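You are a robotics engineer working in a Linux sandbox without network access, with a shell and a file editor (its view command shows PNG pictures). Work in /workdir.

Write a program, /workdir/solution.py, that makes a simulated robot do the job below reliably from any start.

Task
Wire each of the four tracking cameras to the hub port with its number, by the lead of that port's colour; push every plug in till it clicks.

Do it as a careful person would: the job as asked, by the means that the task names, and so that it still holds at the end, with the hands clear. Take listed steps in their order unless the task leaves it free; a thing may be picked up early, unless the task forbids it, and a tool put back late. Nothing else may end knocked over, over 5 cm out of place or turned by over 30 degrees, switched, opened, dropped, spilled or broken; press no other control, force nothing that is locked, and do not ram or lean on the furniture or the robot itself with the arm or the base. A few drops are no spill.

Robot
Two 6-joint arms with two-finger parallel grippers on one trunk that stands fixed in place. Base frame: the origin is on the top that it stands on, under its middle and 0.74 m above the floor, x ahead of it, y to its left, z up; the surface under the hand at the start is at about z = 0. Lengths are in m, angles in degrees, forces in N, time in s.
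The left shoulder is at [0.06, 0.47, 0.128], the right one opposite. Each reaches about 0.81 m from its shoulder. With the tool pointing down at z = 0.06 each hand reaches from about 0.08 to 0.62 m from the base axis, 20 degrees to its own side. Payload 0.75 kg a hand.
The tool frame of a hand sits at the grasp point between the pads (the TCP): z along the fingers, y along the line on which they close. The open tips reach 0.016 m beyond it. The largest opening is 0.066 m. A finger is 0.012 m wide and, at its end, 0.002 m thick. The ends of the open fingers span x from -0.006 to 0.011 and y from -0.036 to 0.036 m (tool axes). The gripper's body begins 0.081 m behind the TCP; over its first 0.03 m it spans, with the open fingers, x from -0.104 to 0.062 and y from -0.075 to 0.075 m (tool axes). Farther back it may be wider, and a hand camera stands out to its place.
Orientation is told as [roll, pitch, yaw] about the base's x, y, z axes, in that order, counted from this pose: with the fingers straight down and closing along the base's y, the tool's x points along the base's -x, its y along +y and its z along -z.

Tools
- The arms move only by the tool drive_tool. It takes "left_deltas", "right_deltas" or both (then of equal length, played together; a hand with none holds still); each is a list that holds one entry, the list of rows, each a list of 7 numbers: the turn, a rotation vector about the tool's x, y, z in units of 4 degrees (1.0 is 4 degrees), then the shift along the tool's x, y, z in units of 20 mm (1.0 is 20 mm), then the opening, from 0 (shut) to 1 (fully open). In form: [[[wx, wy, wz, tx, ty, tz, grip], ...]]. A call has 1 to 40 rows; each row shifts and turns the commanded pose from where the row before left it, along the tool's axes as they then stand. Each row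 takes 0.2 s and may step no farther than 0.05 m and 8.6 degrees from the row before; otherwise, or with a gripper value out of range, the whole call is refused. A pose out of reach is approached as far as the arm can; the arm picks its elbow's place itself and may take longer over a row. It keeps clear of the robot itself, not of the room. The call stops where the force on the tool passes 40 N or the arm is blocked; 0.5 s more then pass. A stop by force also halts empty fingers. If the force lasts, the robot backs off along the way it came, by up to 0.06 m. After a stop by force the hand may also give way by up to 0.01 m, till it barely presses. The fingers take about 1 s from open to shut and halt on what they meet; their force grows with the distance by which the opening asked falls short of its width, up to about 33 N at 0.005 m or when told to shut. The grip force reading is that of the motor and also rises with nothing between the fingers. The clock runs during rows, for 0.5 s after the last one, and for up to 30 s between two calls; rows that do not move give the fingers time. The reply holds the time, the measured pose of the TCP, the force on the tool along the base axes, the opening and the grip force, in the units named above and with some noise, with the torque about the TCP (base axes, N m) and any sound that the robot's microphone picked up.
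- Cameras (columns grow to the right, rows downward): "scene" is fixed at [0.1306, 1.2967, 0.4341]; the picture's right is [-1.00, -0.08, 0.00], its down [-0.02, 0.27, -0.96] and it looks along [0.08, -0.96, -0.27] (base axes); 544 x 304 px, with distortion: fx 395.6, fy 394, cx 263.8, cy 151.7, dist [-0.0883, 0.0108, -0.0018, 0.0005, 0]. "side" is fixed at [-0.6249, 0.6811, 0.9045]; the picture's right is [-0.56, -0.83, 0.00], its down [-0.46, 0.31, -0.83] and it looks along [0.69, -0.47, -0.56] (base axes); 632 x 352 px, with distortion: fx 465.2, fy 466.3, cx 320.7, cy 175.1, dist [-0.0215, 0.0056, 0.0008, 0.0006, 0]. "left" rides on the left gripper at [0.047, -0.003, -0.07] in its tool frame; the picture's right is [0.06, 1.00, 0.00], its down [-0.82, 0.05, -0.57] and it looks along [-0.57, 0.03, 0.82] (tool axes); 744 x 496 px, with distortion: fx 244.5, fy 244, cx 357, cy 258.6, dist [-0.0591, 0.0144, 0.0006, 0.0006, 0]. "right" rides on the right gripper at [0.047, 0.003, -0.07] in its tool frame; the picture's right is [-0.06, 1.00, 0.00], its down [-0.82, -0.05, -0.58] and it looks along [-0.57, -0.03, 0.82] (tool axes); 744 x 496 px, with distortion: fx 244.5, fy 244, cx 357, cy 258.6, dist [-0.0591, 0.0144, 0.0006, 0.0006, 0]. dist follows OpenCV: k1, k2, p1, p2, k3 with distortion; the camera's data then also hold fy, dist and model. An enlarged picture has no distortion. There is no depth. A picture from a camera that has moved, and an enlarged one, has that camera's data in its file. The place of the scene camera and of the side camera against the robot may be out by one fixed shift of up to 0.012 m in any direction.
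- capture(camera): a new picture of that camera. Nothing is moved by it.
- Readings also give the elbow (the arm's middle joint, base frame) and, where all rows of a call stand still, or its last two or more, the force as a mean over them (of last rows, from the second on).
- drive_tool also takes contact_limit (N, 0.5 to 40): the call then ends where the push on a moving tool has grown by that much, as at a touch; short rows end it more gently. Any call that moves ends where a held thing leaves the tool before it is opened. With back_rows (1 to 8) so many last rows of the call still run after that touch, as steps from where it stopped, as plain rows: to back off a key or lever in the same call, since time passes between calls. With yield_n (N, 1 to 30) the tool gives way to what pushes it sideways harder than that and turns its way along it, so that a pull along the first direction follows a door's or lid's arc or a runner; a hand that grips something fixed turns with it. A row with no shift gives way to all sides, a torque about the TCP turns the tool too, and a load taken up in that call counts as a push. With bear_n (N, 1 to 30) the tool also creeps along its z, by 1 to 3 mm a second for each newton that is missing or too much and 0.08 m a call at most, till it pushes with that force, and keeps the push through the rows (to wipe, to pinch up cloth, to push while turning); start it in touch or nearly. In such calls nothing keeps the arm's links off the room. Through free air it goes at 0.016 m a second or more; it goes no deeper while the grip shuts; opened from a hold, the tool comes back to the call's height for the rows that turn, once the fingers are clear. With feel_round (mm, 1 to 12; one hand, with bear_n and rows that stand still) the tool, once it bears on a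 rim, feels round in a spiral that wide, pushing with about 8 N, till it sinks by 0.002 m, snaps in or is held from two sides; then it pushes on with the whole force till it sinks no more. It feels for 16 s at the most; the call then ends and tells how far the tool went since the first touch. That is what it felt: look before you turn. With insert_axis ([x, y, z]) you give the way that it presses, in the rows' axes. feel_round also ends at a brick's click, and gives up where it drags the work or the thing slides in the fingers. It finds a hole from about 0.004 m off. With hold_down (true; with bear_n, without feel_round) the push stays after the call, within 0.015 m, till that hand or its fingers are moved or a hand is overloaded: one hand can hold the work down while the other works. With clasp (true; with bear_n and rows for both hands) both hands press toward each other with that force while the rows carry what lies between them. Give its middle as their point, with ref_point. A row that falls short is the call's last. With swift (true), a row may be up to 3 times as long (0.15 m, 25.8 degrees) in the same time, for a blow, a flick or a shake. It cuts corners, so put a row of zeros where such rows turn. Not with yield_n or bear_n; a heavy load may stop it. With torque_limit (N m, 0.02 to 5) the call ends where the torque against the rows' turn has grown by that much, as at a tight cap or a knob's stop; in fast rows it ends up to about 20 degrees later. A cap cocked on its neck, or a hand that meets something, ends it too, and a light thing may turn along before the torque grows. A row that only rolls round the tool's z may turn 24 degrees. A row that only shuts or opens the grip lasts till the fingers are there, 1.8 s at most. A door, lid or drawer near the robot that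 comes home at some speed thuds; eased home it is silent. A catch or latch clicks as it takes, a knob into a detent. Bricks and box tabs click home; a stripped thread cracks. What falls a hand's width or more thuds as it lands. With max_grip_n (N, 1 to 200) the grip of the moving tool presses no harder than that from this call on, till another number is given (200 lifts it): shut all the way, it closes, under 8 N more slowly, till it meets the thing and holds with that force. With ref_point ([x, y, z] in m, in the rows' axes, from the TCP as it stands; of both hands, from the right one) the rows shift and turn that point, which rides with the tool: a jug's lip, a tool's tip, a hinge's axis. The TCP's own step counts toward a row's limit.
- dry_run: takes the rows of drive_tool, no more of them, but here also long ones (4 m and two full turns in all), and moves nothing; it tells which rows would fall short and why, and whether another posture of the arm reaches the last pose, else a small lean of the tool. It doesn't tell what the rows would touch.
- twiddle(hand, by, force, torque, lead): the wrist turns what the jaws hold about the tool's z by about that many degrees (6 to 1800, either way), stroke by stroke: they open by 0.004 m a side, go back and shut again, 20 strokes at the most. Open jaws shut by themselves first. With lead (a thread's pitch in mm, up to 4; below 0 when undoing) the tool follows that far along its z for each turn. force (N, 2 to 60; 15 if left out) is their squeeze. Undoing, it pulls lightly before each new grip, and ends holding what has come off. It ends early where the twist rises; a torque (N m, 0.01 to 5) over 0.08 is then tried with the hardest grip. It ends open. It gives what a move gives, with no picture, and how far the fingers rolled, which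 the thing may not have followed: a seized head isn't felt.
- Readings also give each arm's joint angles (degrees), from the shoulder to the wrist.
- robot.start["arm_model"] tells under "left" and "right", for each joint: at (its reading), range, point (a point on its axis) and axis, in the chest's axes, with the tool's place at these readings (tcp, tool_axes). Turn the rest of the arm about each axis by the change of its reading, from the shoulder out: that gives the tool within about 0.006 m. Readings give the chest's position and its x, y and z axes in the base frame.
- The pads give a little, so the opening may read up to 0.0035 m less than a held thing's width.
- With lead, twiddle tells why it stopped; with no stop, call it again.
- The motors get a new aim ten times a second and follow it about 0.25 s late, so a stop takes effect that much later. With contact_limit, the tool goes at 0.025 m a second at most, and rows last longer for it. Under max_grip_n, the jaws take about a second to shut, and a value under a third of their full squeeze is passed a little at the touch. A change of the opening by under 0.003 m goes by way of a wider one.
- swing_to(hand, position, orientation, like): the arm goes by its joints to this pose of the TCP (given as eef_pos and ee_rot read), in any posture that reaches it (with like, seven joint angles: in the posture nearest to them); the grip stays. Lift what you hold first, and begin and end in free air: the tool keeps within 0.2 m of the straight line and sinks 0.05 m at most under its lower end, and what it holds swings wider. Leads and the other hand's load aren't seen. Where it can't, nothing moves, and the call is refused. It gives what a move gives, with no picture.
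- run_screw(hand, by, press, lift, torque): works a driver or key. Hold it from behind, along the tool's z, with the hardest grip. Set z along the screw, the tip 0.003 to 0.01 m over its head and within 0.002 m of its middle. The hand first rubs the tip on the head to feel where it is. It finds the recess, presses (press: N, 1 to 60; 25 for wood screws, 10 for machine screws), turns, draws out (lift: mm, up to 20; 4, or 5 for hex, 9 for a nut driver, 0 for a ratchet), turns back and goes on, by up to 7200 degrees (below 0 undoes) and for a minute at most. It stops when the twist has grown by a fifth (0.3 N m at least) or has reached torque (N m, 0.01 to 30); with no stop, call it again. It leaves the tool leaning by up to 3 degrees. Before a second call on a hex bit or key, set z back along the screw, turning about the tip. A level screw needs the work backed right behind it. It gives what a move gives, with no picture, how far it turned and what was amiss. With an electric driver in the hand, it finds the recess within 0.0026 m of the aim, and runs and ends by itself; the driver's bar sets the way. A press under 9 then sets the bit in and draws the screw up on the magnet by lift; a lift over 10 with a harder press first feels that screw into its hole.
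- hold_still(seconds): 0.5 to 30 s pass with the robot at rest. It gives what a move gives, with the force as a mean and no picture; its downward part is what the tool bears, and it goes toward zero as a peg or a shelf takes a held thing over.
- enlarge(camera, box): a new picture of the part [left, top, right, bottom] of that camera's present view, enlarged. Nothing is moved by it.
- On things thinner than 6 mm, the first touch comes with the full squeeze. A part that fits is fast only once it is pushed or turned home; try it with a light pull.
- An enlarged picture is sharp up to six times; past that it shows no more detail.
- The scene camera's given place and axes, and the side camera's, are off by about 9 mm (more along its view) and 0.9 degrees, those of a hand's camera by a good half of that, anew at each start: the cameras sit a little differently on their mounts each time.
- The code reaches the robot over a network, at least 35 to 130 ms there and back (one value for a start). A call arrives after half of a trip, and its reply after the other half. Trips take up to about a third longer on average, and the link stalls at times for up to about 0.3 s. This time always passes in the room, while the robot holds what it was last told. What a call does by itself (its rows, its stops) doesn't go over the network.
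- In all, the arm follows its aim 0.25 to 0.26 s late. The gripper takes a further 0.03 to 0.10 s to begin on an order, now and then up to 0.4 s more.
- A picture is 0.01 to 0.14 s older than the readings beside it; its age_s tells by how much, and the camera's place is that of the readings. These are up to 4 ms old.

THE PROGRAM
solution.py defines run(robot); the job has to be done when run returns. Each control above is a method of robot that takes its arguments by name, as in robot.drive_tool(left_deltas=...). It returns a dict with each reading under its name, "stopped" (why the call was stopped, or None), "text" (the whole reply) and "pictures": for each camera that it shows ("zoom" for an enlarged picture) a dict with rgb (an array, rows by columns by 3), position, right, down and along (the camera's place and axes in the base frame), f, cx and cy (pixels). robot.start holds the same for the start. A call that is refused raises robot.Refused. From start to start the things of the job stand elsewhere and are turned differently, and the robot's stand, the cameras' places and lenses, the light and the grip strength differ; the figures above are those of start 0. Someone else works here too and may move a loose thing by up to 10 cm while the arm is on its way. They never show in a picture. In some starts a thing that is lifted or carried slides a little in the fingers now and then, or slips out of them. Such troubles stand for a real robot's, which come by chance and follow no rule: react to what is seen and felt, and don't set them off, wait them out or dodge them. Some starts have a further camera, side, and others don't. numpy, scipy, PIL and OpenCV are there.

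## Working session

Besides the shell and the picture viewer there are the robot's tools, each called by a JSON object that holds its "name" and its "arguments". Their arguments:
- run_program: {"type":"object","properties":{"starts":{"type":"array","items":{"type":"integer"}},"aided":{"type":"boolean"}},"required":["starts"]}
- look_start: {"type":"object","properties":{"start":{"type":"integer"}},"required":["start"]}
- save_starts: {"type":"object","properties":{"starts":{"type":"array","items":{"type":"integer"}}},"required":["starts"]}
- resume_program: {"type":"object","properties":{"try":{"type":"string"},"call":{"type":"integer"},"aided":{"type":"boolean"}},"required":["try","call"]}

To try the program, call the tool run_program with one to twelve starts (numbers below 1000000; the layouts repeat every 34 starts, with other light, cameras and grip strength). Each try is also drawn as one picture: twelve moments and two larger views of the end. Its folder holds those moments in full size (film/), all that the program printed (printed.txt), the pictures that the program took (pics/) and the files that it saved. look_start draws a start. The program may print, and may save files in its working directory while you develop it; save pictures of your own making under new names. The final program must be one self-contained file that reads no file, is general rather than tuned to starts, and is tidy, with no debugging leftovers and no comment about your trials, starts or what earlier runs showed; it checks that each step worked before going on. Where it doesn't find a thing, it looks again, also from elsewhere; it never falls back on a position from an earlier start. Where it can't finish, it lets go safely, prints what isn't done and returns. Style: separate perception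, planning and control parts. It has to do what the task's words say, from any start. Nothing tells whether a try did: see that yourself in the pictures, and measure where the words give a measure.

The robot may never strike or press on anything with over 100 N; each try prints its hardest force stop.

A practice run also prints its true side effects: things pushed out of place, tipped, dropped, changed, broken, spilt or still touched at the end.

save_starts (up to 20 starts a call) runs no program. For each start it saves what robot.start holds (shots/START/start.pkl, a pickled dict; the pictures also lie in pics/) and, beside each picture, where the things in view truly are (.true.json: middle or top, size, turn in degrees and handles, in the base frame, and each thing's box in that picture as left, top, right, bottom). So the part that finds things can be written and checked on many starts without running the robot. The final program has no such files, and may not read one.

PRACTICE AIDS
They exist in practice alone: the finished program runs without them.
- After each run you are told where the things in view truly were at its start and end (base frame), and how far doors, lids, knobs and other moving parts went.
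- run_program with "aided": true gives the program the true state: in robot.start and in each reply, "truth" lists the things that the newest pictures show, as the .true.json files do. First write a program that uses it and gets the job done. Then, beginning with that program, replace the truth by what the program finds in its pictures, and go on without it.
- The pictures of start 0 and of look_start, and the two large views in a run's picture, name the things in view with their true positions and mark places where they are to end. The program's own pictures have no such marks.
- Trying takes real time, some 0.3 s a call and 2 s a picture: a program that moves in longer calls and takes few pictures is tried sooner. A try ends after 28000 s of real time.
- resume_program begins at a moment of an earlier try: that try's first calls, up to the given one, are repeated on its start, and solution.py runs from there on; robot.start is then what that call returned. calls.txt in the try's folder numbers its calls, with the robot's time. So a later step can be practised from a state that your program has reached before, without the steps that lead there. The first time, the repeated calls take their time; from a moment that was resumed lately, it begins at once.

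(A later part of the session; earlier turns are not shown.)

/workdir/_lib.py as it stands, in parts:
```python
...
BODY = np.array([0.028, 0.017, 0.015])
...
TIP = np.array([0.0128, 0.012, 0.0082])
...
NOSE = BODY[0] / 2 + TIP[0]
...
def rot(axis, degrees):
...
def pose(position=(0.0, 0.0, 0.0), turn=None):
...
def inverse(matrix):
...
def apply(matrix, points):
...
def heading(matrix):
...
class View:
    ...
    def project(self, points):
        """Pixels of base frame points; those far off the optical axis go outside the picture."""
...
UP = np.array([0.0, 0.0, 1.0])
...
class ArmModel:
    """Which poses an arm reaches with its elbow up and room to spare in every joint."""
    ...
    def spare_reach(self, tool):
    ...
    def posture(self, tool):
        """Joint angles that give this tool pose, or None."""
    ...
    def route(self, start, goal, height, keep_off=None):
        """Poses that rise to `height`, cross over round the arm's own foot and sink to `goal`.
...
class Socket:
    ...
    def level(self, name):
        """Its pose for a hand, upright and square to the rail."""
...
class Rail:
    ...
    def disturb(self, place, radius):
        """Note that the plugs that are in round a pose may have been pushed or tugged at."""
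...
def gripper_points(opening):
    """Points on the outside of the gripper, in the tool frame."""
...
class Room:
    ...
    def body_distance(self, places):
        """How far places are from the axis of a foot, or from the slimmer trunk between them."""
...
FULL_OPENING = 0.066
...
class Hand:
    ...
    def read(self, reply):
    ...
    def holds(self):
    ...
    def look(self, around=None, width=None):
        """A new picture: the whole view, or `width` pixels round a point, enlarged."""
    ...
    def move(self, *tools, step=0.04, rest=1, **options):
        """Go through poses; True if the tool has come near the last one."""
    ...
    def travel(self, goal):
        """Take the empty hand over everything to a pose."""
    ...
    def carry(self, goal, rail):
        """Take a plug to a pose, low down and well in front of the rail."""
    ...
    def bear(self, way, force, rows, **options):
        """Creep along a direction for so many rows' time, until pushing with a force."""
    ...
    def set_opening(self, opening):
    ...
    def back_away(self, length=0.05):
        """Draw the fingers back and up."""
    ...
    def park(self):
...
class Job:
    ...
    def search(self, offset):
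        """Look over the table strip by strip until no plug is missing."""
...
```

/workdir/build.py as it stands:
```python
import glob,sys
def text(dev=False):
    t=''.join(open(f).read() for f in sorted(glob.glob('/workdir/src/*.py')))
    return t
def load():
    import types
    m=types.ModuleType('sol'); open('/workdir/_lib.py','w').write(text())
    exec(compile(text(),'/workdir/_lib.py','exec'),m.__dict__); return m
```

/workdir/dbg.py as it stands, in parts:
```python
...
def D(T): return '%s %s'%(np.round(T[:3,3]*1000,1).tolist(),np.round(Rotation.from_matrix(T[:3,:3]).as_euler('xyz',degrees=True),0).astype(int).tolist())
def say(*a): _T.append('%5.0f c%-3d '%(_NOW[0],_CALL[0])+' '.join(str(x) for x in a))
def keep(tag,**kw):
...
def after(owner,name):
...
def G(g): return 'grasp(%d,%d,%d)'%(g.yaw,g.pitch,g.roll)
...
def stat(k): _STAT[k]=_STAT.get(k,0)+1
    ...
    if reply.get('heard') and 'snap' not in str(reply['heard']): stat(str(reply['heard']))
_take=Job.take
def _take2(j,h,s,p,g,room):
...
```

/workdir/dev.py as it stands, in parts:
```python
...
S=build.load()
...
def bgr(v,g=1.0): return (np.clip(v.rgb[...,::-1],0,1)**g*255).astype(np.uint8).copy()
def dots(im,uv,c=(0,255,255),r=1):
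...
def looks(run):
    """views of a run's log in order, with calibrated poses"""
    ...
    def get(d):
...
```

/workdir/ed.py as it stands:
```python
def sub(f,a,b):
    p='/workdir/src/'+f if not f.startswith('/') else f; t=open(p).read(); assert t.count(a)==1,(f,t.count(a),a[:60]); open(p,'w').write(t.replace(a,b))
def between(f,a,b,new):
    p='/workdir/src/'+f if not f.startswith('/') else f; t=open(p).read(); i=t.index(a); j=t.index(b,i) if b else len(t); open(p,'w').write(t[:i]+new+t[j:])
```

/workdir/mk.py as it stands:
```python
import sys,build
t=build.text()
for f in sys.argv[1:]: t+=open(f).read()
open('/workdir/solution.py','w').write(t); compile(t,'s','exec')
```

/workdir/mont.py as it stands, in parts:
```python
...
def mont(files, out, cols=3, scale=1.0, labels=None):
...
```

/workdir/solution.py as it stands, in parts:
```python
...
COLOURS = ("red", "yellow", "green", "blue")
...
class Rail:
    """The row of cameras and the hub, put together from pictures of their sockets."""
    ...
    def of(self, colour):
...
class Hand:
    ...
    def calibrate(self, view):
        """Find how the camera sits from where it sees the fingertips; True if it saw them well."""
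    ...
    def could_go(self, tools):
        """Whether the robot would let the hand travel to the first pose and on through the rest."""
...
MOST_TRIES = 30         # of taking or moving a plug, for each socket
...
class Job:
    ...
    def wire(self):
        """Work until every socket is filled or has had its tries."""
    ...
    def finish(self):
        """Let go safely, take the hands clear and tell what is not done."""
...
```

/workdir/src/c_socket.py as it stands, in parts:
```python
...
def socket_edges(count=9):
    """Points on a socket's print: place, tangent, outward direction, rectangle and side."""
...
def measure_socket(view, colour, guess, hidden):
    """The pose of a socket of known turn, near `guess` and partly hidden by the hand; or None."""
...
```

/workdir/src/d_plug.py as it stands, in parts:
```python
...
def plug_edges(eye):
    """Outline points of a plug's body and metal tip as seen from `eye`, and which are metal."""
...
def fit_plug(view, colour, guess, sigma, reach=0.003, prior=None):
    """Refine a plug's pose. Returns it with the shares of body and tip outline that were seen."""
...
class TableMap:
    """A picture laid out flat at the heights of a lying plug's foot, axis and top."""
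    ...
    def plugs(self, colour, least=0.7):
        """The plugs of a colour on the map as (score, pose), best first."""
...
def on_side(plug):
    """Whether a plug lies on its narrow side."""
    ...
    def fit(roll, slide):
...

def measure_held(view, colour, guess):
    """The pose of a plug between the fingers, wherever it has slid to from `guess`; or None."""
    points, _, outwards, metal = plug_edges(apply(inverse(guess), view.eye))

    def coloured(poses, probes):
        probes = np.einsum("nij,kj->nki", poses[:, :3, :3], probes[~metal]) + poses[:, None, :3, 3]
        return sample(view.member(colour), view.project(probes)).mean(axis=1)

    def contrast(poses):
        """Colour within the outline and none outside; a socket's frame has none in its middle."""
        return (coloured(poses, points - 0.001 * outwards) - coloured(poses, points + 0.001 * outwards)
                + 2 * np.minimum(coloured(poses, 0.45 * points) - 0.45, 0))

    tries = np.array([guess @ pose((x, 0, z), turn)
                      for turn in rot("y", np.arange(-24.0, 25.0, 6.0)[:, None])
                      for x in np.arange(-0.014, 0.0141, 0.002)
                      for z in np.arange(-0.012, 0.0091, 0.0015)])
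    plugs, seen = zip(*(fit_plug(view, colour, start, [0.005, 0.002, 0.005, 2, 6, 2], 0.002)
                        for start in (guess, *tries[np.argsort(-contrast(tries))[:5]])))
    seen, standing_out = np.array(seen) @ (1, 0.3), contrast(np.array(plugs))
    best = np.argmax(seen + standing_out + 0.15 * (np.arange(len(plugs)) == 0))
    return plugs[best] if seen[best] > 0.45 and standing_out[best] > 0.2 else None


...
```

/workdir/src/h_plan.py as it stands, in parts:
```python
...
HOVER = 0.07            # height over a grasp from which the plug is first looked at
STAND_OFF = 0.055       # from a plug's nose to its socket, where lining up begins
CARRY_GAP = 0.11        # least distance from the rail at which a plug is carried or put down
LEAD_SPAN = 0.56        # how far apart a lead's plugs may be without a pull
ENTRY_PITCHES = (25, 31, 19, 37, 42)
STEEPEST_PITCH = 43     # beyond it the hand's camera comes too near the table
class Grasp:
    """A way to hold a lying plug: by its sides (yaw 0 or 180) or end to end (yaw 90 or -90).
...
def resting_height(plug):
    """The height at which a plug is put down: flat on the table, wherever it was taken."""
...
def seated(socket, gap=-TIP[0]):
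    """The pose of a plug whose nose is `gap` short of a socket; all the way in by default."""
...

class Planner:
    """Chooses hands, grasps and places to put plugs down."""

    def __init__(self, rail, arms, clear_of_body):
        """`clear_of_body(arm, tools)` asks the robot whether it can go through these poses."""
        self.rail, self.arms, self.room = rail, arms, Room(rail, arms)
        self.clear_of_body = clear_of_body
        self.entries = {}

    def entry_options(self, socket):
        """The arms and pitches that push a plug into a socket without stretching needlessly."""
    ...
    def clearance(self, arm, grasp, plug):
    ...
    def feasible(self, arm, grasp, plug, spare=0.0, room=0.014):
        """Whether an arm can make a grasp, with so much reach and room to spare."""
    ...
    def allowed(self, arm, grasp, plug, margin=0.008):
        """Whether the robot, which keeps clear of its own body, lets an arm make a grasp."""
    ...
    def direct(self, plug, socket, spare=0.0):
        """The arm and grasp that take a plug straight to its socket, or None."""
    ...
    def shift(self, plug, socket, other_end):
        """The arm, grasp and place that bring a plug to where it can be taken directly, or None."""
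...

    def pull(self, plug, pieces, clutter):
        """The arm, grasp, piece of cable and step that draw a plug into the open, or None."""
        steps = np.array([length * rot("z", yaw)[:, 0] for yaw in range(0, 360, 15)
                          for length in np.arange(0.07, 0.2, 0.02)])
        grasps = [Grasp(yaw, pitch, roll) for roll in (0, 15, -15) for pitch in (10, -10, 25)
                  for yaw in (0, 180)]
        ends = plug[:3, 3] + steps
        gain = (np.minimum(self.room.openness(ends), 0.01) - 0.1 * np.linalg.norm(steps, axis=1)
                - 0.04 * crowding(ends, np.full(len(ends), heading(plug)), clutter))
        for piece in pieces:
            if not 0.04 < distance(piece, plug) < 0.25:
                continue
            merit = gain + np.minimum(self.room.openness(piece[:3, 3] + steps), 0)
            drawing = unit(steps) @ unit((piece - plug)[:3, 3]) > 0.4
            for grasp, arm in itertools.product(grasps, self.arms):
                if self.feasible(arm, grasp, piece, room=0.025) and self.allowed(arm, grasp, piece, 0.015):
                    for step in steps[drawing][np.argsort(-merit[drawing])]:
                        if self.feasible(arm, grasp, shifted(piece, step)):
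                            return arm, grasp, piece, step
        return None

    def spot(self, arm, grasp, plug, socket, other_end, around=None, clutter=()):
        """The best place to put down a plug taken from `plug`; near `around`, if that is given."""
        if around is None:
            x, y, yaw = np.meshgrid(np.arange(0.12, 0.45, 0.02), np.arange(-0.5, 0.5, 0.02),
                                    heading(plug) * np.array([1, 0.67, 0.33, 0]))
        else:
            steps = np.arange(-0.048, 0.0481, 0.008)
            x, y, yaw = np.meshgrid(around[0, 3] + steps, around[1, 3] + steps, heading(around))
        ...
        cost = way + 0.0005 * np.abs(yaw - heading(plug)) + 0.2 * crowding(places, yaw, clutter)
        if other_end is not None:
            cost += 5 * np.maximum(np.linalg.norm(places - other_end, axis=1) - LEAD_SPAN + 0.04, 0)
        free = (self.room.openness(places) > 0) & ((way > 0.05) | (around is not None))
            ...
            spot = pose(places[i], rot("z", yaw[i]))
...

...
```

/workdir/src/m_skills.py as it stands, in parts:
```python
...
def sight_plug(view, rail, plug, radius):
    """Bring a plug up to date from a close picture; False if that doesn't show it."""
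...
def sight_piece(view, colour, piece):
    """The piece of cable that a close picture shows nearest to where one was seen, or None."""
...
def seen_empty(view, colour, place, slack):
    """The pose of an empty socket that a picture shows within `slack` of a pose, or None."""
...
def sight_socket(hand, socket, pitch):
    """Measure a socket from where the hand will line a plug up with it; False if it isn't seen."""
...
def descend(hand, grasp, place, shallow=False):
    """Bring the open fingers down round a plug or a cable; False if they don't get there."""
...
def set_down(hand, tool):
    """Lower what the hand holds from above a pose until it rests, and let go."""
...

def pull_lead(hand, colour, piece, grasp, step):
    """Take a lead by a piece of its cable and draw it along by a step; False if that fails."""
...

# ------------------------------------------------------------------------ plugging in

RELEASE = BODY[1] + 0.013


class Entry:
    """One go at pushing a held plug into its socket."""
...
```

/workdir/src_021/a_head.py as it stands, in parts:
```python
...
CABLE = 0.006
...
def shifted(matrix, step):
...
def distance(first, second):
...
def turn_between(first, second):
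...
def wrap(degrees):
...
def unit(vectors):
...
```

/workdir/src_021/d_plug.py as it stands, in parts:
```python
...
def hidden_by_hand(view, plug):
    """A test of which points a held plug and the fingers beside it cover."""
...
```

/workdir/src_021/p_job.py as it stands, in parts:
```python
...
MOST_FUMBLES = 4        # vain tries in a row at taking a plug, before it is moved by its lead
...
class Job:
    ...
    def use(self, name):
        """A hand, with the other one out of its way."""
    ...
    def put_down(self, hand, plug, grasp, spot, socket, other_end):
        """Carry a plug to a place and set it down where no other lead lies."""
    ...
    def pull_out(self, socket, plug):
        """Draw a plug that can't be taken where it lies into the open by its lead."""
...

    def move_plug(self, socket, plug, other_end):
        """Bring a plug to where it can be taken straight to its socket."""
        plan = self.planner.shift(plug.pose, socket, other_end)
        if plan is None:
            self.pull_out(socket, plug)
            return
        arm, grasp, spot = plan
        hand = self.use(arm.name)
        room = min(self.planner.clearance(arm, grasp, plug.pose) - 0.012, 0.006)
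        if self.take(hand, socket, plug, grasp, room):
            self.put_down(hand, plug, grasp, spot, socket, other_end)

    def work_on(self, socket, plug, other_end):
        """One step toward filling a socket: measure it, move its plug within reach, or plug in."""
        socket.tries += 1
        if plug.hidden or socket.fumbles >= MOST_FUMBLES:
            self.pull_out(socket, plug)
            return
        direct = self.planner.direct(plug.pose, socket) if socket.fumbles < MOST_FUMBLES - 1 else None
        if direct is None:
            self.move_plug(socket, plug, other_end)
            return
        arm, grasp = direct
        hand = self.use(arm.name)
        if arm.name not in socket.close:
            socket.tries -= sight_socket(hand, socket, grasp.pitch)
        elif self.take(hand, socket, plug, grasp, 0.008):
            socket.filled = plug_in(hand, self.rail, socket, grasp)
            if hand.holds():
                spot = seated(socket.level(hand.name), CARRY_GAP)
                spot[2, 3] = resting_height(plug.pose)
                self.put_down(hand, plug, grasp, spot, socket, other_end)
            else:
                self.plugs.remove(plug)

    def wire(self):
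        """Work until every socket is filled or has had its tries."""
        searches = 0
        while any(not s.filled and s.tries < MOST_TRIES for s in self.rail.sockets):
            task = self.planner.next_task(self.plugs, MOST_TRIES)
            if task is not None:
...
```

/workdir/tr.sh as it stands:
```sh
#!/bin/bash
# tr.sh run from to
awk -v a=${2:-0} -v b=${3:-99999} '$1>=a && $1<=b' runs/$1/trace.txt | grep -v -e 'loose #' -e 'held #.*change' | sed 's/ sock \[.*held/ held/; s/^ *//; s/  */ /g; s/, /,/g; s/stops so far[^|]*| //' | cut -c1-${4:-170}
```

```bash
cd /workdir && cat > crop.py <<'E'
from dev import *
import sys
# crop.py run '[n..]' cols : zoomed crops round the plug nose with fits
run=sys.argv[1]; sel=eval(sys.argv[2]); log,get=looks(run); ims={}
for tag,kw in log:
    if 'view' not in kw or kw['view']['n'] not in sel: continue
    n=kw['view']['n']
    if n not in ims: v=get(kw['view']); ims[n]=[v,cv2.resize(bgr(v,0.6),None,fx=1.5,fy=1.5,interpolation=cv2.INTER_CUBIC),None]
    v,im,_=ims[n]
    if tag=='plug':
        p=kw['plug']; pts=S.plug_edges(S.apply(S.inverse(p),v.eye))[0]; dots(im,v.project(S.apply(p,pts))*1.5+.25,(255,0,255),0.8); ims[n][2]=v.project(S.apply(p,(0.008,0,0)))*1.5
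    if tag=='socket': dots(im,v.project(S.apply(kw['socket'],S.socket_edges()[0]))*1.5+.25,(0,255,255),0.8)
out=[]
for n in sorted(ims):
    v,im,c=ims[n]; c=np.array([558,372]) if c is None else c
    x,y=int(np.clip(c[0]-150,0,816)),int(np.clip(c[1]-200,0,304)); out.append(im[y:y+440,x:x+300])
mont(out,'v/a.png',int(sys.argv[3]),1,[str(n) for n in sorted(ims)])
E
python3 crop.py runs/022_start11 '[61,62,63,64,65,66,73,74,75,76,77,78]' 6; ./tr.sh 022_start11 255 347 120 | grep -E 'msock|sight' | cut -d' ' -f3- | head -40
```

```text
msock #61 [-0.0,0.3,0.1]
sight True off [-36.1,2.7,1.2] held [-0.2,0.3,13.8] [-179,-44,179]
sight False off [-16.4,-1.2,0.2] held [-0.2,0.3,13.8] [-179,-44,179]
msock #63 [0.0,0.9,1.5]
sight True off [-16.5,-2.5,0.9] held [0.0,0.2,13.8] [-179,-44,-180]
sight False off [2.6,0.8,-1.4] held [0.0,0.2,13.8] [-179,-44,-180]
sight False off [2.8,1.3,0.9] held [0.0,0.2,13.8] [-179,-44,-180]
msock #66 [0.0,1.5,1.9]
sight True off [1.9,-4.0,-5.2] held [-0.2,0.2,13.6] [-179,-44,180]
msock #67 [0.0,-4.2,-5.1]
sight True off [-55.5,2.4,0.5] held [-0.1,0.2,13.5] [-180,-44,180]
msock #68 [-0.0,1.8,1.6]
sight True off [-39.1,0.8,6.7] held [-0.2,0.2,13.7] [-179,-44,-180]
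msock #69 None
sight True off [-14.8,-1.0,4.6] held [-0.1,0.2,13.5] [-179,-44,180]
sight False off [1.1,1.2,0.0] held [-0.1,0.2,13.5] [-179,-44,180]
sight False off [2.6,2.3,-0.4] held [-0.1,0.2,13.5] [-179,-44,180]
msock #72 [0.0,-1.7,-1.1]
sight True off [-51.9,0.3,2.1] held [-0.9,-0.1,15.1] [-180,-43,180]
msock #73 [0.0,1.2,1.0]
sight True off [-41.9,-1.7,4.9] held [-0.3,0.1,14.1] [-179,-44,-180]
sight False off [-16.3,2.3,6.5] held [-0.3,0.1,14.1] [-179,-44,-180]
msock #75 None
sight True off [-17.3,2.6,13.6] held [-1.0,0.3,11.8] [-179,-34,179]
sight False off [0.8,3.4,0.6] held [-1.0,0.3,11.8] [-179,-34,179]
sight False off [0.7,2.7,1.8] held [-1.0,0.3,11.8] [-179,-34,179]
sight False off [0.9,0.2,-6.4] held [-1.0,0.3,11.8] [-179,-34,179]
```

View /workdir/v/a.png

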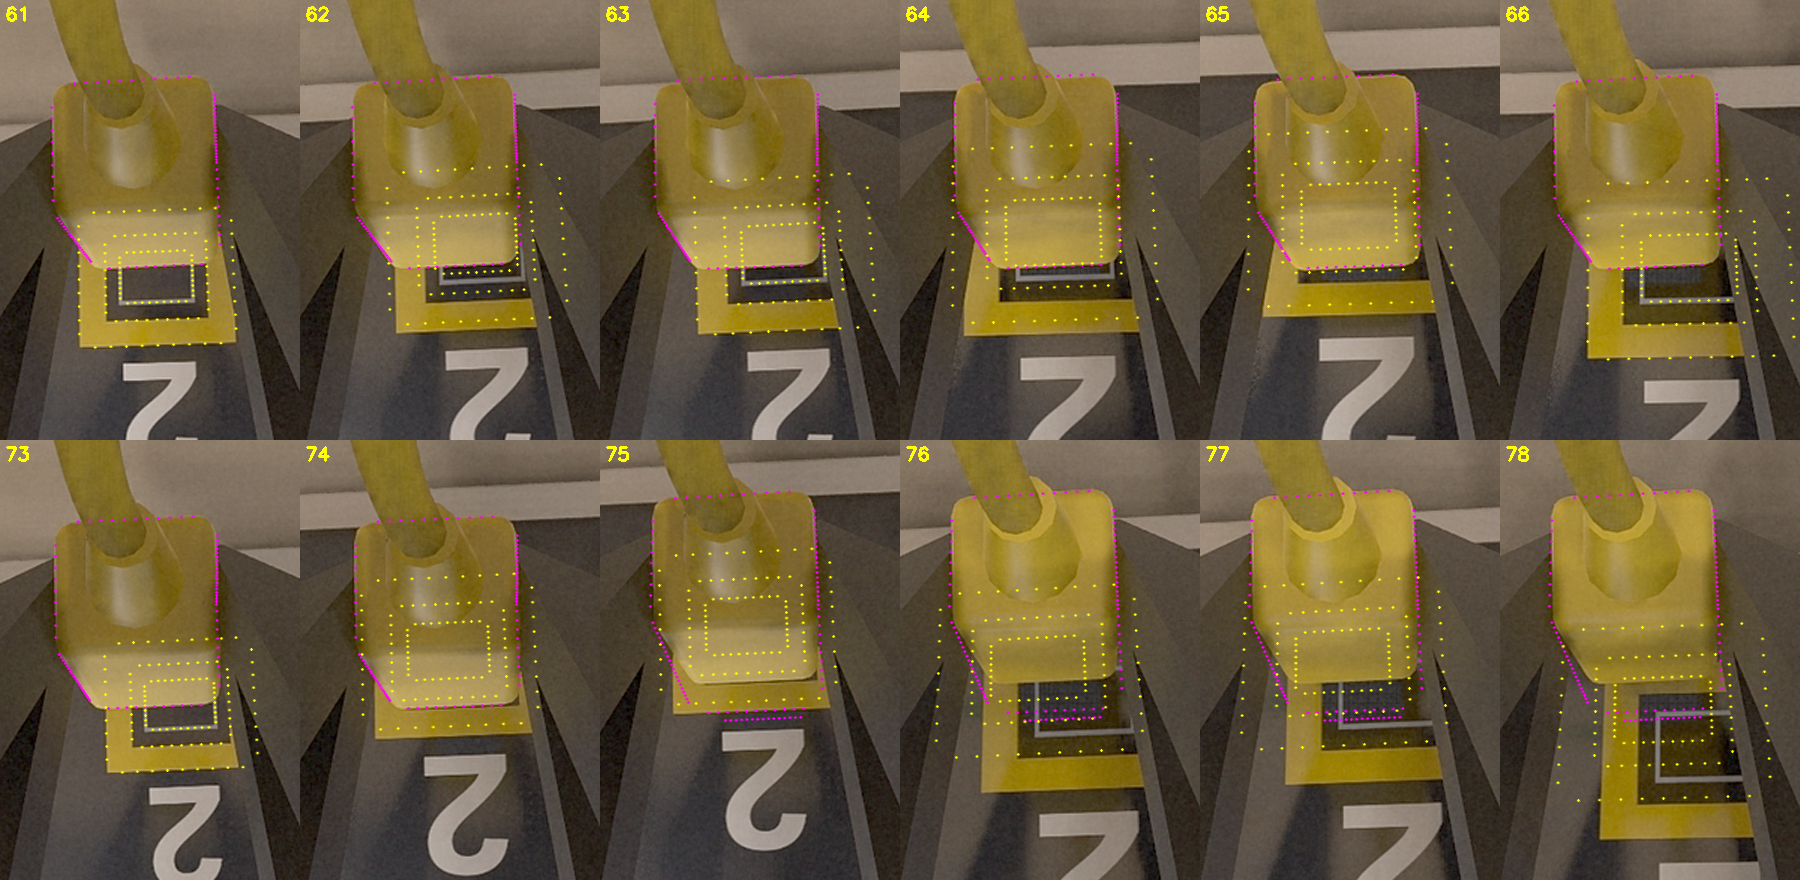

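```bash
cd /workdir && cat > st2.py <<'E'
import re,sys,glob,numpy as np
from dev import *
for f in sorted(sum((glob.glob('runs/%s_*/trace.txt'%r) for r in sys.argv[1:]),[])):
    pts=[]; hand=None; ok=False
    for l in open(f):
        m=re.search(r'take (\w+) grasp',l)
        if m: hand=m[1]
        if 'msock' in l: ok='None' not in l
        m=re.search(r'sight True off (\[.*?\]) sock (\[.*?\]) (\[.*?\]) held (\[.*?\]) (\[.*?\])',l)
        if m:
            off,s,a=(np.array(eval(m[i]),float) for i in (1,2,3))
            if off[0]<-45: pts=[]
            if ok and off[0]<-9: pts.append((off,s,a))
        m=re.search(r'home True (\[.*\])',l)
        if m and len(pts)>=2 and pts[-1][0][0]-pts[0][0][0]>25:
            d=pts[-1][0][0]-pts[0][0][0]; ds=pts[-1][1]-pts[0][1]
            print(f.split('/')[1][9:],hand[0],'y%4d'%pts[0][1][1],'seen ang',pts[0][2].astype(int).tolist(),'drift deg y %.1f z %.1f dx %.1f'%(np.degrees(ds[1]/d),np.degrees(ds[2]/d),ds[0]),'home',m[1])
E
python3 st2.py 022
```

```text
11 r y-387 seen ang [5, 3, -5] drift deg y 4.6 z 2.6 dx 0.9 home [14.2, 2.4, -3.0]
11 l y 317 seen ang [3, 3, -2] drift deg y 1.0 z 1.9 dx -0.5 home [13.2, 0.7, -0.7]
11 r y -17 seen ang [3, 5, -3] drift deg y 1.5 z 2.3 dx 0.2 home [15.2, 4.4, -1.2]
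11 r y -64 seen ang [4, 5, -3] drift deg y 2.6 z 4.5 dx 0.8 home [13.9, 1.5, -1.9]
11 l y 191 seen ang [4, 2, -1] drift deg y 0.3 z -1.0 dx -2.1 home [13.1, 0.6, -0.5]
11 l y  52 seen ang [4, 1, -1] drift deg y 0.6 z 0.0 dx 0.9 home [10.5, -0.1, -0.3]
11 r y-256 seen ang [4, 4, -5] drift deg y 4.3 z 2.2 dx 0.2 home [14.6, 3.4, -2.0]
11 r y-117 seen ang [4, 5, -4] drift deg y 4.8 z 3.3 dx 0.5 home [13.9, 3.6, -1.2]
12 r y-325 seen ang [0, 1, 0] drift deg y 0.0 z 0.1 dx 0.4 home [14.2, 0.0, -2.5]
12 l y  54 seen ang [3, 0, 1] drift deg y -1.9 z -2.4 dx -1.4 home [13.3, -0.6, -1.7]
12 r y-195 seen ang [0, 1, 0] drift deg y -0.1 z 0.3 dx -0.3 home [13.9, 1.8, -1.5]
12 r y -55 seen ang [0, 1, 0] drift deg y 0.1 z 0.4 dx 0.0 home [14.1, 0.3, -1.3]
12 l y 371 seen ang [2, 2, 1] drift deg y -2.2 z 0.3 dx -1.9 home [13.4, -0.8, -2.2]
12 l y 243 seen ang [3, 1, 1] drift deg y -1.3 z -1.7 dx -1.5 home [13.1, -1.1, -1.7]
12 l y 103 seen ang [2, 0, 2] drift deg y -1.0 z -1.2 dx -0.5 home [12.1, -1.2, -0.6]
12 r y  -5 seen ang [0, 1, 0] drift deg y 0.4 z 0.4 dx 0.1 home [13.8, 0.1, -1.1]
9 r y-309 seen ang [-4, -1, 6] drift deg y -8.8 z -2.3 dx 1.3 home [13.1, -0.5, -1.2]
9 l y  49 seen ang [2, 2, -3] drift deg y -0.9 z 2.3 dx -1.3 home [13.1, -0.4, -1.3]
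9 l y  99 seen ang [2, 2, -2] drift deg y 3.5 z 1.2 dx 0.2 home [12.1, -0.8, -1.1]
9 l y 239 seen ang [2, 2, -2] drift deg y 1.2 z 1.5 dx -0.2 home [13.5, -0.8, -1.6]
9 l y 367 seen ang [1, 2, -3] drift deg y -1.4 z 1.6 dx -1.0 home [14.3, -0.1, -1.9]
9 l y   0 seen ang [3, 2, -3] drift deg y 2.0 z 1.6 dx -0.4 home [13.6, -1.2, -1.5]
9 r y-179 seen ang [-3, -2, 6] drift deg y -6.1 z -2.6 dx 0.6 home [13.1, -2.1, -0.9]
9 r y -37 seen ang [-3, -2, 5] drift deg y -6.4 z -3.0 dx 1.1 home [13.6, -2.4, -1.2]
```

```bash
cd /workdir && python3 - <<'E'
from ed import *
between('d_plug.py','def confirm_held','def measure_held','')
between('m_skills.py','class Entry:','def push_again','''class Entry:
    """The way of a held plug into its socket.

    The readings turn what the camera sees by some degrees. So the plug is lined up with the socket
    as that is seen, but moved level and square to the rail.
    """

    # Where the nose aims on each try, left of and above the socket's middle.
    AIMS = ((0, 0.0005), (0, 0.0015), (0, -0.0005), (0, 0.001))

    def __init__(self, hand, socket, held):
        self.hand, self.colour, self.held = hand, socket.colour, held
        self.seen = socket.close[hand.name]
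        self.mouth = self.seen[:3, 3]
        self.level = socket.rough[:3, :3]
        self.way = self.level[:, 0]

    def nose(self):
        return apply(self.hand.tool @ self.held, (NOSE, 0, 0))

    def offset(self):
        """How far the nose is in, left of and above the socket's middle."""
        return (self.nose() - self.mouth) @ self.level

    def tool(self, gap, aim=(0, 0)):
        """The tool's pose that puts the nose `gap` before the socket."""
        nose = pose(self.mouth + self.level @ (-gap, *aim), self.seen[:3, :3])
        return nose @ inverse(self.held @ pose((NOSE, 0, 0)))

    def look_from(self, gap):
        self.hand.move(self.tool(gap), step=0.01)
        return self.hand.look(apply(self.hand.tool @ self.held, (0.012, 0, 0)), 300)

    def sight_mouth(self, view):
        tool = self.hand.tool
        socket = measure_socket(view, self.colour, self.seen,
                                hidden_by_hand(view, tool, tool @ self.held))
        if socket is not None:
            self.seen = pose(socket[:3, 3], self.seen[:3, :3])
            self.mouth = self.nose() - self.level @ apply(inverse(self.seen), self.nose())

    def sight_hold(self):
        """Measure how the plug is held, from where the socket's frame is clear of its outline."""
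        for _ in range(3):
            view = self.look_from(STAND_OFF)
            plug = measure_held(view, self.colour, self.hand.tool @ self.held)
            if plug is not None:
                self.held = inverse(self.hand.tool) @ plug
                self.sight_mouth(view)
                if self.offset()[2] < 0.005:
                    break
        return plug is not None

    def has_room(self):
        """Whether the plug, as it is held, goes home before the fingers meet the socket's face."""
        ahead = apply(inverse(self.held), gripper_points(self.hand.opening))
        return (ahead[ahead[:, 2] < 0.08, 0].max() < BODY[0] / 2 - 0.002
                and self.hand.arm.spare_reach(self.tool(-TIP[0])) > -0.012)

    def line_up(self):
        """Come from the stand-off to near the socket; False if the plug is badly held."""
        if not (self.hand.holds() and self.sight_hold() and self.has_room()):
            return False
        for gap in (0.032, 0.016):
            self.sight_mouth(self.look_from(gap))
        return self.hand.holds()

    def enter(self, aim):
        """Ease the nose into the socket's middle; False if it meets the rim instead."""
        for gap in (0.011, 0.008, 0.006, 0.005, 0.004, 0.0035):
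            self.hand.move(self.tool(gap, aim), step=0.01, rest=0)
            if gap < 0.007 and np.linalg.norm(self.offset()[1:] - aim) < 0.0009:
                break
        for depth in (-0.002, 0.001, 0.004, 0.007):
            self.hand.move(self.tool(-depth, aim), step=0.004, rest=0)
        return self.offset()[0] > 0.0025

    def push_home(self):
        """Push the plug in until it clicks; False if it doesn't."""
        clicks = self.hand.clicks
        for force in (16, 22):
            self.hand.bear(self.way, force, 2, feel_round=3)
            if self.hand.clicks > clicks or self.offset()[0] < TIP[0] / 2:
                break
        return self.hand.clicks > clicks

    def withdraw(self):
        for gap in (0.004, 0.012, 0.025, STAND_OFF):
            self.hand.move(self.tool(gap), step=0.008, rest=0)


def plug_in(hand, rail, socket, grasp):
    """Carry a held plug to its socket and push it home; if that fails, it stays in the hand."""
    entry = Entry(hand, socket, inverse(Grasp(0, grasp.pitch).tool(np.eye(4))))
    if not hand.carry(entry.tool(STAND_OFF), rail):
        return False
    for aim in Entry.AIMS:
        if not entry.line_up():
            break
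        if entry.enter(aim) and entry.push_home():
            socket.pushed_by, socket.pushed_at = hand.name, hand.tool
            hand.set_opening(RELEASE)
            hand.back_away()
            return seen_empty(hand.look(), socket.colour, entry.seen, 0.01) is None
        rail.disturb(socket.rough, 0.07)
        entry.withdraw()
    return False


''')
between('/workdir/dbg.py',"@after(Entry,'sight')","@after(Entry,'line_up')",'''@after(Entry,'sight_mouth')
def _(r,e,v):
    keep('socket',view=v,socket=e.seen)
    say('  sight True off',np.round(e.offset()*1000,1).tolist(),'sock',D(e.seen),'held',D(e.held))
''')
between('/workdir/dbg.py',"@after(None,'confirm_held')","@after(None,'measure_socket')",'')
between('/workdir/dbg.py',"@after(Entry,'find_opening')","@after(Hand,'bear')",'''_enter0=Entry.enter
def _enter1(e,aim):
    h=e.hand; offs=[]; mv=h.move
    def m(*a,**k):
        r=mv(*a,**k); offs.append(np.round(e.offset()*1000,1).tolist()); return r
    h.move=m
    try: r=_enter0(e,aim)
    finally: del h.move
    say('  enter',r,len(offs),*offs[-5:]); r or stat('touch'); return r
Entry.enter=_enter1
@after(Job,'find_rail')
def _(r,j): say('RAIL',D(j.rail.frame))
''')
E
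python3 mk.py dbg.py; python3 - <<'E'
import re,glob
for f in sorted(glob.glob('/workdir/runs/02[12]_*/trace.txt')):
    print(f.split('/')[3], sum(1 for l in open(f) if 'lying' in l and re.search(r'\] \[(\d{2,3}|-\d{2,3}),',l) and abs(int(re.search(r'\] \[(-?\d+),',l)[1]))>45), end='; ')
E
```

```text
021_start10 0; 021_start11 0; 021_start12 0; 021_start5 0; 021_start6 52; 021_start7 0; 021_start8 23; 021_start9 0; 022_start11 0; 022_start12 0; 022_start9 0; 
```

```bash
cd /workdir && cat > t19.py <<'E'
from dev import *
import itertools
from scipy.spatial import cKDTree
st=pickle.load(open('shots/0/start.pkl','rb'))
arms={n:S.ArmModel(st,n) for n in S.HANDS}
def neck(p): return S.pose(S.apply(p,(-0.034,0,0)),S.rot('z',S.heading(p)))
for phi,h0 in ((90,0),(120,0),(60,0)):
  plug=S.pose((0.25,0,0.009),S.rot('z',h0)@S.rot('x',phi))
  for gn,tn in (('left','right'),):
    A,B=arms[gn],arms[tn]
    for g in (S.Grasp(0,25),S.Grasp(0,35),S.Grasp(0,25,15),S.Grasp(0,25,-15)):
      for flip in (0,180):
        up=plug@S.pose(turn=S.rot('x',flip)); hold=S.inverse(up)@g.tool(neck(plug))
        if hold[2,2]<-0.05: continue
        sep=np.degrees(np.arctan2(hold[1,2],-hold[2,2]))
        tb=S.Grasp(0,25).tool(np.eye(4))
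        gap=cKDTree(S.apply(hold,S.gripper_points(0.006))).query(S.apply(tb,S.gripper_points(0.03)))[0]
        far=np.linalg.norm(S.apply(tb,S.gripper_points(0.03)),axis=1)>0.04
        res={}
        for h in range(-180,180,30):
          best=None
          for x,y,z,f in itertools.product((0.24,0.3),(-0.08,0,0.08),(0.12,),(0.3,0.4,0.5,0.6,0.7)):
            m=S.pose((x,y,z),S.rot('z',h)@S.rot('x',-f*sep))
            ta,t2=m@hold,m@tb
            wa,wb=S.apply(ta,A.wrist),S.apply(t2,B.wrist)
            if (wa-wb)[1]<-0.02: continue
            ja,jb,jh=A.posture(ta),B.posture(t2),B.posture(m@S.Grasp(0,25).tool(np.eye(4),0.07))
            if ja is None or jb is None or jh is None: continue
            sc=min(ja[5],jb[5])
            if best is None or sc>best[0]: best=(int(sc),x,y,f)
          if best: res[h]=best[0]
        print(phi,gn,(g.pitch,g.roll),'sep',int(sep),'gap',int(1000*gap[far].min()),res)
E
time python3 t19.py
```

```text
90 left (25, 0.0) sep -89 gap 4 {-60: 70, -30: 47, 30: 47, 60: 70}
90 left (25, 0.0) sep 90 gap 4 {-180: 67, 120: 25}
90 left (35, 0.0) sep -89 gap 8 {-60: 62, -30: 40, 0: 21, 30: 47, 60: 67}
90 left (35, 0.0) sep 90 gap 8 {-180: 72}
90 left (25, 15) sep 105 gap 13 {120: 22}
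90 left (25, -15) sep -105 gap 13 {-90: 76, -60: 77, -30: 59, 0: 39, 30: 58, 60: 76}
120 left (25, 0.0) sep -119 gap 18 {-90: 86, -60: 81, -30: 61, 0: 32, 30: 65, 60: 82}
120 left (35, 0.0) sep -119 gap 20 {-90: 76, -60: 77, -30: 61, 0: 37, 30: 69, 60: 83}
120 left (25, 15) sep -104 gap 13 {-90: 76, -60: 77, -30: 59, 0: 39, 30: 58, 60: 76}
120 left (25, -15) sep -135 gap 23 {-90: 92, -60: 79, -30: 43, 0: 21, 30: 47, 60: 84}
60 left (25, 0.0) sep 120 gap 18 {120: 33}
60 left (35, 0.0) sep 120 gap 20 {}
60 left (25, 15) sep 135 gap 23 {-180: 77, -150: 43, 120: 45, 150: 39}
60 left (25, -15) sep 105 gap 13 {120: 22}
real	0m18.068s
user	0m17.:00s
sys	0m0.116s
```

```bash
cd /workdir && python3 - <<'E'
from ed import *
sub('h_plan.py','''class Planner:
''','''def neck(plug):
    """The piece of cable just behind a lying plug's boot."""
    place = apply(plug, (-0.04, 0, 0))
    return pose((*place[:2], np.clip(place[2], CABLE / 2, plug[2, 3])), rot("z", heading(plug)))


class Handover:
    """A way to set upright a plug that its lead's twist keeps on its side.

    One arm lifts it by the neck and leans over; the other takes it by its sides in the air.
    """

    def __init__(self, giver, lift, taker, grasp, flip):
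        self.giver, self.lift, self.taker, self.grasp = giver, lift, taker, grasp
        self.flip = pose(turn=rot("x", flip))
        self.meeting = None

    def hold(self, plug):
        """The giver's tool in the frame of the plug, the side that the taker comes from being up."""
        return inverse(plug @ self.flip) @ self.lift.tool(neck(plug))

    def spread(self, plug):
        """The angle about the plug's axis from the taker's fingers to the giver's."""
        fingers = self.hold(plug)[:3, 2]
        return float(np.degrees(np.arctan2(fingers[1], -fingers[2])))

    def take(self, plug, lift=0.0):
        return plug @ self.grasp.tool(np.eye(4), lift)


class Planner:
''')
sub('h_plan.py','''    def pull(self, plug, pieces, clutter):
''','''    def handover(self, plug, socket):
        """A hand-over that ends with the plug in a hand that reaches its socket, or None."""
        plans = []
        for taker, giver in itertools.permutations(self.arms):
            pitches = [pitch for arm, pitch in self.entry_options(socket) if arm is taker]
            for pitch, roll, flip in itertools.product(pitches[:1], (0, 15, -15), (0, 180)):
                plan = Handover(giver, Grasp(0, 35, roll), taker, Grasp(0, pitch), flip)
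                if (98 < abs(plan.spread(plug)) < 150 and self.feasible(giver, plan.lift, neck(plug))
                        and self.allowed(giver, plan.lift, neck(plug))):
                    plans.append(plan)
        options = []
        for plan in plans:
            spread = plan.spread(plug)
            for x, y, yaw, pitch, share in itertools.product(
                    (0.22, 0.28), (-0.08, 0, 0.08), range(-150, 181, 30), (0, 30), (0.4, 0.5, 0.6)):
                meeting = pose((x, y, 0.12), rot("ZYX", (yaw, pitch, -share * spread)))
                cost = (abs(wrap(yaw - heading(plug))) / 60 + abs(yaw) / 120 + pitch / 30
                        + 5 * abs(share - 0.5) + 5 * distance(meeting, plug) + plan.lift.cost
                        + abs(abs(spread) - 120) / 20)
                options.append((cost, plan, meeting))
        for _, plan, meeting in sorted(options, key=lambda option: option[0]):
            if self.can_meet([(plan.giver, meeting @ plan.hold(plug)), (plan.taker, plan.take(meeting)),
                              (plan.taker, plan.take(meeting, HOVER))]):
                plan.meeting = meeting
                return plan
        return None

    def can_meet(self, poses):
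        """Whether two arms reach their (arm, tool) poses with ease and without crossing."""
        wrists = {arm.name: apply(tool, arm.wrist) for arm, tool in poses}
        if (wrists["left"][1] < wrists["right"][1] - 0.02
                or self.room.body_distance(np.array([*wrists.values()])).min() < 0.16
                or any(arm.spare_reach(tool) < 0.02 for arm, tool in poses)):
            return False
        postures = (arm.posture(tool) for arm, tool in poses)
        return (all(joints is not None and joints[5] > 35 for joints in postures)
                and all(self.room.clearance(arm.name, tool, RELEASE) > 0.025 for arm, tool in poses))

    def pull(self, plug, pieces, clutter):
''')
sub('m_skills.py','''RELEASE = BODY[1] + 0.013


''','''
''')
sub('h_plan.py','''ENTRY_PITCHES =''','''RELEASE = BODY[1] + 0.013       # an opening that leaves room round a plug
ENTRY_PITCHES =''')
sub('h_plan.py','''        if other_end is not None:
            cost +=''','''        cost += 2 * on_side(plug) * np.abs(places[:, 1]) * (around is None)
        if other_end is not None:
            cost +=''')
sub('d_plug.py','''def measure_held(view''','''def measure_hanging(view, colour, guess):
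    """The pose of a plug that hangs in the air near `guess`, or None."""
    table = TableMap(view, guess @ pose((0, 0, -BODY[2] / 2)), (0.055, 0.055))
    fits = [(0.0, None)]
    for (_, find), roll in itertools.product(table.plugs(colour, 0.5), (0, -25, 25)):
        ray = unit(find[:3, 3] - view.eye)
        for depth in (0, -0.015, 0.015):
            start = shifted(find, depth * ray) @ pose(turn=rot("x", roll))
            plug, _ = fit_plug(view, colour, start, [0.012] * 3 + [8] * 3)
            plug, seen = fit_plug(view, colour, plug, [0.012] * 3 + [8] * 3, 0.0015, start)
            if seen[0] > 0.5 and turn_between(plug, guess) < 50:
                fits.append((seen[0] + 0.4 * seen[1], plug))
    return max(fits, key=lambda fit: fit[0])[1]


def measure_held(view''')
between('m_skills.py','def pull_lead','# ------------------------------------------------------------------------ plugging in','''def grip_cable(hand, grasp, piece):
    """Shut the fingers on a piece of cable from just above it; False, and clear, if that fails."""
    if descend(hand, grasp, shifted(piece, -0.004 * UP)):
        hand.set_opening(0)
        if 0.001 < hand.opening < CABLE + 0.003:
            return True
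    hand.set_opening(grasp.opening)
    hand.back_away()
    return False


def pull_lead(hand, colour, piece, grasp, step):
    """Take a lead by a piece of its cable and draw it along by a step; False if that fails."""
    hand.grip = grasp.opening / FULL_OPENING
    for lift in (HOVER, 0.028):
        hand.travel(grasp.tool(piece, lift))
        piece = sight_piece(hand.look(), colour, piece)
        if piece is None:
            return False
    if not grip_cable(hand, grasp, piece):
        return False
    start = hand.tool
    drawn = hand.move(shifted(start, 0.02 * UP), shifted(start, step + 0.02 * UP), step=0.015)
    set_down(hand, shifted(hand.tool, (start[2, 3] + 0.004 - hand.tool[2, 3]) * UP))
    return drawn


def take_hanging(hand, colour, plan, plug):
    """Take a plug by its sides where it hangs, near the given pose; False if that fails."""
    hand.grip = plan.grasp.opening / FULL_OPENING
    hand.move(*hand.arm.route(hand.tool, plan.take(plug, HOVER), 0.24))
    for lift, width in ((0.03, 600), (0.018, 420)):
        plug = measure_hanging(hand.look(plug[:3, 3], width), colour, plug)
        if plug is None or not hand.move(plan.take(plug, lift), step=0.015):
            return False
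    for lift in (0.012, 0.006, 0.002, 0):
        hand.move(plan.take(plug, lift), step=0.01, rest=0)
    hand.set_opening(0)
    return -0.0022 < hand.opening - BODY[1] < 0.003


def hand_over(giver, taker, rail, plug, plan):
    """Pass a plug on its side to the taker; False, with the plug put back, if that fails."""
    giver.grip = plan.lift.opening / FULL_OPENING
    for lift, radius in ((HOVER, 0.13), (0.028, 0.045)):
        giver.travel(plan.lift.tool(neck(plug.pose), lift))
        before = plug.pose
        if not sight_plug(giver.look(), rail, plug, radius) or distance(before, plug.pose) > 0.03:
            return False
    if abs(plan.spread(plug.pose)) < 90 or not grip_cable(giver, plan.lift, neck(plug.pose)):
        return False
    taken_at = giver.tool
    hold = inverse(plug.pose @ plan.flip) @ taken_at
    giver.move(shifted(taken_at, 0.07 * UP), plan.meeting @ hold, step=0.025)
    giver.move(plan.meeting @ hold)
    passed = take_hanging(taker, plug.colour, plan, giver.tool @ inverse(hold))
    leaving = giver if passed else taker
    leaving.set_opening(RELEASE)
    leaving.move(leaving.tool @ pose((0, 0, -0.07)), step=0.02, rest=0)
    leaving.park()
    if not passed:
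        giver.move(shifted(taken_at, 0.07 * UP), step=0.025)
        set_down(giver, taken_at)
    return passed


''')
between('p_job.py','    def move_plug','    def wire','''    def move_plug(self, socket, plug, other_end):
        """Bring a plug to where it can be taken straight to its socket."""
        plan = self.planner.shift(plug.pose, socket, other_end)
        if plan is None:
            self.pull_out(socket, plug)
            return
        arm, grasp, spot = plan
        hand = self.use(arm.name)
        room = min(self.planner.clearance(arm, grasp, plug.pose) - 0.012, 0.006)
        if self.take(hand, socket, plug, grasp, room):
            self.put_down(hand, plug, grasp, spot, socket, other_end)

    def deliver(self, hand, socket, plug, grasp, other_end):
        """Plug in what a hand holds, or else put it down before its socket."""
        socket.filled = plug_in(hand, self.rail, socket, grasp)
        if hand.holds():
            spot = seated(socket.level(hand.name), CARRY_GAP)
            spot[2, 3] = resting_height(plug.pose)
            self.put_down(hand, plug, grasp, spot, socket, other_end)
        else:
            self.plugs.remove(plug)

    def knows(self, arm, socket, pitch):
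        """Whether a hand has measured a socket; if not, it does so now."""
        if arm.name in socket.close:
            return True
        socket.tries -= sight_socket(self.use(arm.name), socket, pitch)
        return False

    def pass_on(self, socket, plug, plan, other_end):
        """Set a plug upright by a hand-over and plug it in."""
        socket.fumbles += 1
        self.rail.disturb(plug.pose, 0.11)
        giver, taker = self.use(plan.giver.name), self.hands[plan.taker.name]
        if hand_over(giver, taker, self.rail, plug, plan):
            socket.fumbles = 0
            self.deliver(taker, socket, plug, plan.grasp, other_end)

    def work_on(self, socket, plug, other_end):
        """One step toward filling a socket: measure it, move its plug within reach, or plug in."""
        socket.tries += 1
        fresh = socket.fumbles < MOST_FUMBLES - 1
        if plug.hidden or socket.fumbles >= MOST_FUMBLES:
            self.pull_out(socket, plug)
        elif fresh and on_side(plug.pose) and (plan := self.planner.handover(plug.pose, socket)):
            if self.knows(plan.taker, socket, plan.grasp.pitch):
                self.pass_on(socket, plug, plan, other_end)
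        elif fresh and (plan := self.planner.direct(plug.pose, socket)):
            arm, grasp = plan
            hand = self.use(arm.name)
            if self.knows(arm, socket, grasp.pitch) and self.take(hand, socket, plug, grasp, 0.008):
                self.deliver(hand, socket, plug, grasp, other_end)
        else:
            self.move_plug(socket, plug, other_end)

''')
t=open('/workdir/dbg.py').read().replace("_take=Job.take","""@after(Planner,'handover')
def _(r,pl,plug,s): say(' handover',None if r is None else (r.giver.name,G(r.lift),'spread',int(r.spread(plug)),D(r.meeting)))
@after(None,'measure_hanging')
def _(r,v,c,g):
    keep('plug',view=v,plug=g if r is None else r,colour=c,guess=g,kind='hanging'); say('  hanging #%d'%v.n,None if r is None else D(inverse(g)@r))
@after(None,'hand_over')
def _(r,*a): say('  HANDED',r); stat('handed' if r else 'handfail')
_take=Job.take""")
open('/workdir/dbg.py','w').write(t)
E
grep -n "def rot" -A2 src/a_head.py; sed -n '178,187p;248,252p' runs/021_start6/calls.txt | cut -c1-150; sed -n '249,253p' runs/021_start8/calls.txt | cut -c1-150; ls x*.py; cat x8.py 2>/dev/null | head -40
```

```text
35:def rot(axis, degrees):
36-    return Rotation.from_euler(axis, degrees, degrees=True).as_matrix()
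37-
178 251.0 s drive_tool
179 252.0 s drive_tool
180 252.8 s drive_tool
181 254.5 s drive_tool
182 255.6 s drive_tool
183 256.8 s drive_tool
184 257.8 s drive_tool
185 257.9 s capture
186 262.3 s drive_tool
187 262.4 s capture
248 365.5 s drive_tool
249 365.6 s capture
250 365.8 s enlarge
251 370.0 s drive_tool
252 370.1 s capture
249 345.8 s drive_tool
250 348.0 s drive_tool
251 348.0 s capture
252 352.1 s drive_tool
253 358.1 s drive_tool
x1.py
x2.py
x3.py
x4.py
x5.py
x6.py
x7.py
x8.py
x9.py
x9d.py

def run(robot):
    import pickle
    out=[robot.start]
    out[0]={k:v for k,v in robot.start.items() if k!='pictures'}
    rng=np.random.default_rng(1)
    cmd=[]
    def go(row):
        r=robot.drive_tool(left_deltas=[[[*map(float,row),0],[0]*7,[0]*7]]); out.append({k:v for k,v in r.items() if k!='pictures'}); cmd.append(row)
        print(np.round(row,2),r['left_wrist_force'],r['left_wrist_torque'],r['left_eef_pos'],r['stopped'],r.get('heard'))
    print(robot.start['left_wrist_force'],robot.start['left_eef_pos'])
    T=rot('xyz',robot.start['left_ee_rot'])@TOOL_DOWN
    go(np.r_[0,0,0,T.T@[-0.006,0,0]/0.02])
    for k in range(16):
        d=np.r_[rng.normal(0,0.35,3),rng.normal(0,0.12,3)]
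        go(d); go(-d)
    pickle.dump((out,cmd),open('stiff.pkl','wb'))
```

```bash
cd /workdir && cat > mkres.py <<'E'
# mkres.py start 'filled list of (colour,index)' only_colour  -> solution.py that carries on from a resumed moment
import sys,pickle,json,os,re,glob,numpy as np
run,filled,only=sys.argv[1],sys.argv[2],sys.argv[3]
n=int(run.split('start')[1])
seen={}
for l in open(f'runs/{run}/trace.txt'):
    m=re.search(r'sockets #\d+ (\[.*\])',l)
    if m and float(l.split()[0])<45:
        for c,x,y,z in eval(m[1]): seen.setdefault(c,[]).append((x,y,z))
socks=[]
for c,name in zip('rygb',("red","yellow","green","blue")):
    P=np.array(seen[c],float); mid=(P[:,1].max()+P[:,1].min())/2
    for part in (P[P[:,1]<mid],P[P[:,1]>=mid]): socks.append((name,(part.mean(axis=0)/1000).round(4).tolist()))
code=f'''
class _Proxy:
    def __init__(s,r,st): s._r,s.start=r,st
    def __getattr__(s,k): return getattr(s._r,k)
def _run(robot):
    job=Job(_Proxy(robot,_pk.load(open('/workdir/shots/{n}/start.pkl','rb'))))
    now=robot.hold_still(seconds=0.5)
    for h in job.hands.values():
        h.read(now); h.aimed_turn=h.tool[:3,:3]
    for h in job.hands.values():
        h.grip=1.0; h.park(); h.move(h.tool); h.calibrate(h.look())
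    job.rail=Rail([(np.array([0.2,0,0.2]),[(c,pose(p)) for c,p in {socks}])])
    for c in COLOURS:
        for i,s in enumerate(job.rail.of(c)):
            s.filled=c[0]+str(i) in {filled.split(',')}
            if not s.filled and c[0] not in '{only}': s.tries=99
    job.planner=Planner(job.rail,[h.arm for h in job.hands.values()],lambda arm,tools: job.use(arm.name).could_go(tools))
    job.missing=lambda m=job.missing: [c for c in m() if c[0] in '{only}']
    global MOST_TRIES; MOST_TRIES=int({sys.argv[4] if len(sys.argv)>4 else 6})
    job.wire(); job.finish()
'''
open('xres.py','w').write(open('dbg.py').read()+code)
os.system('python3 mk.py xres.py'); print(socks)
E
python3 mkres.py 021_start6 r1,y1 r 4
```

```text
[('red', [0.4693, 0.1417, 0.0377]), ('red', [0.475, 0.2795, 0.0395]), ('yellow', [0.4685, -0.2735, 0.031]), ('yellow', [0.4685, 0.093, 0.035]), ('green', [0.4685, 0.0435, 0.0345]), ('green', [0.481, 0.413, 0.036]), ('blue', [0.465, -0.1407, 0.037]), ('blue', [0.4663, -0.0063, 0.0367])]
```

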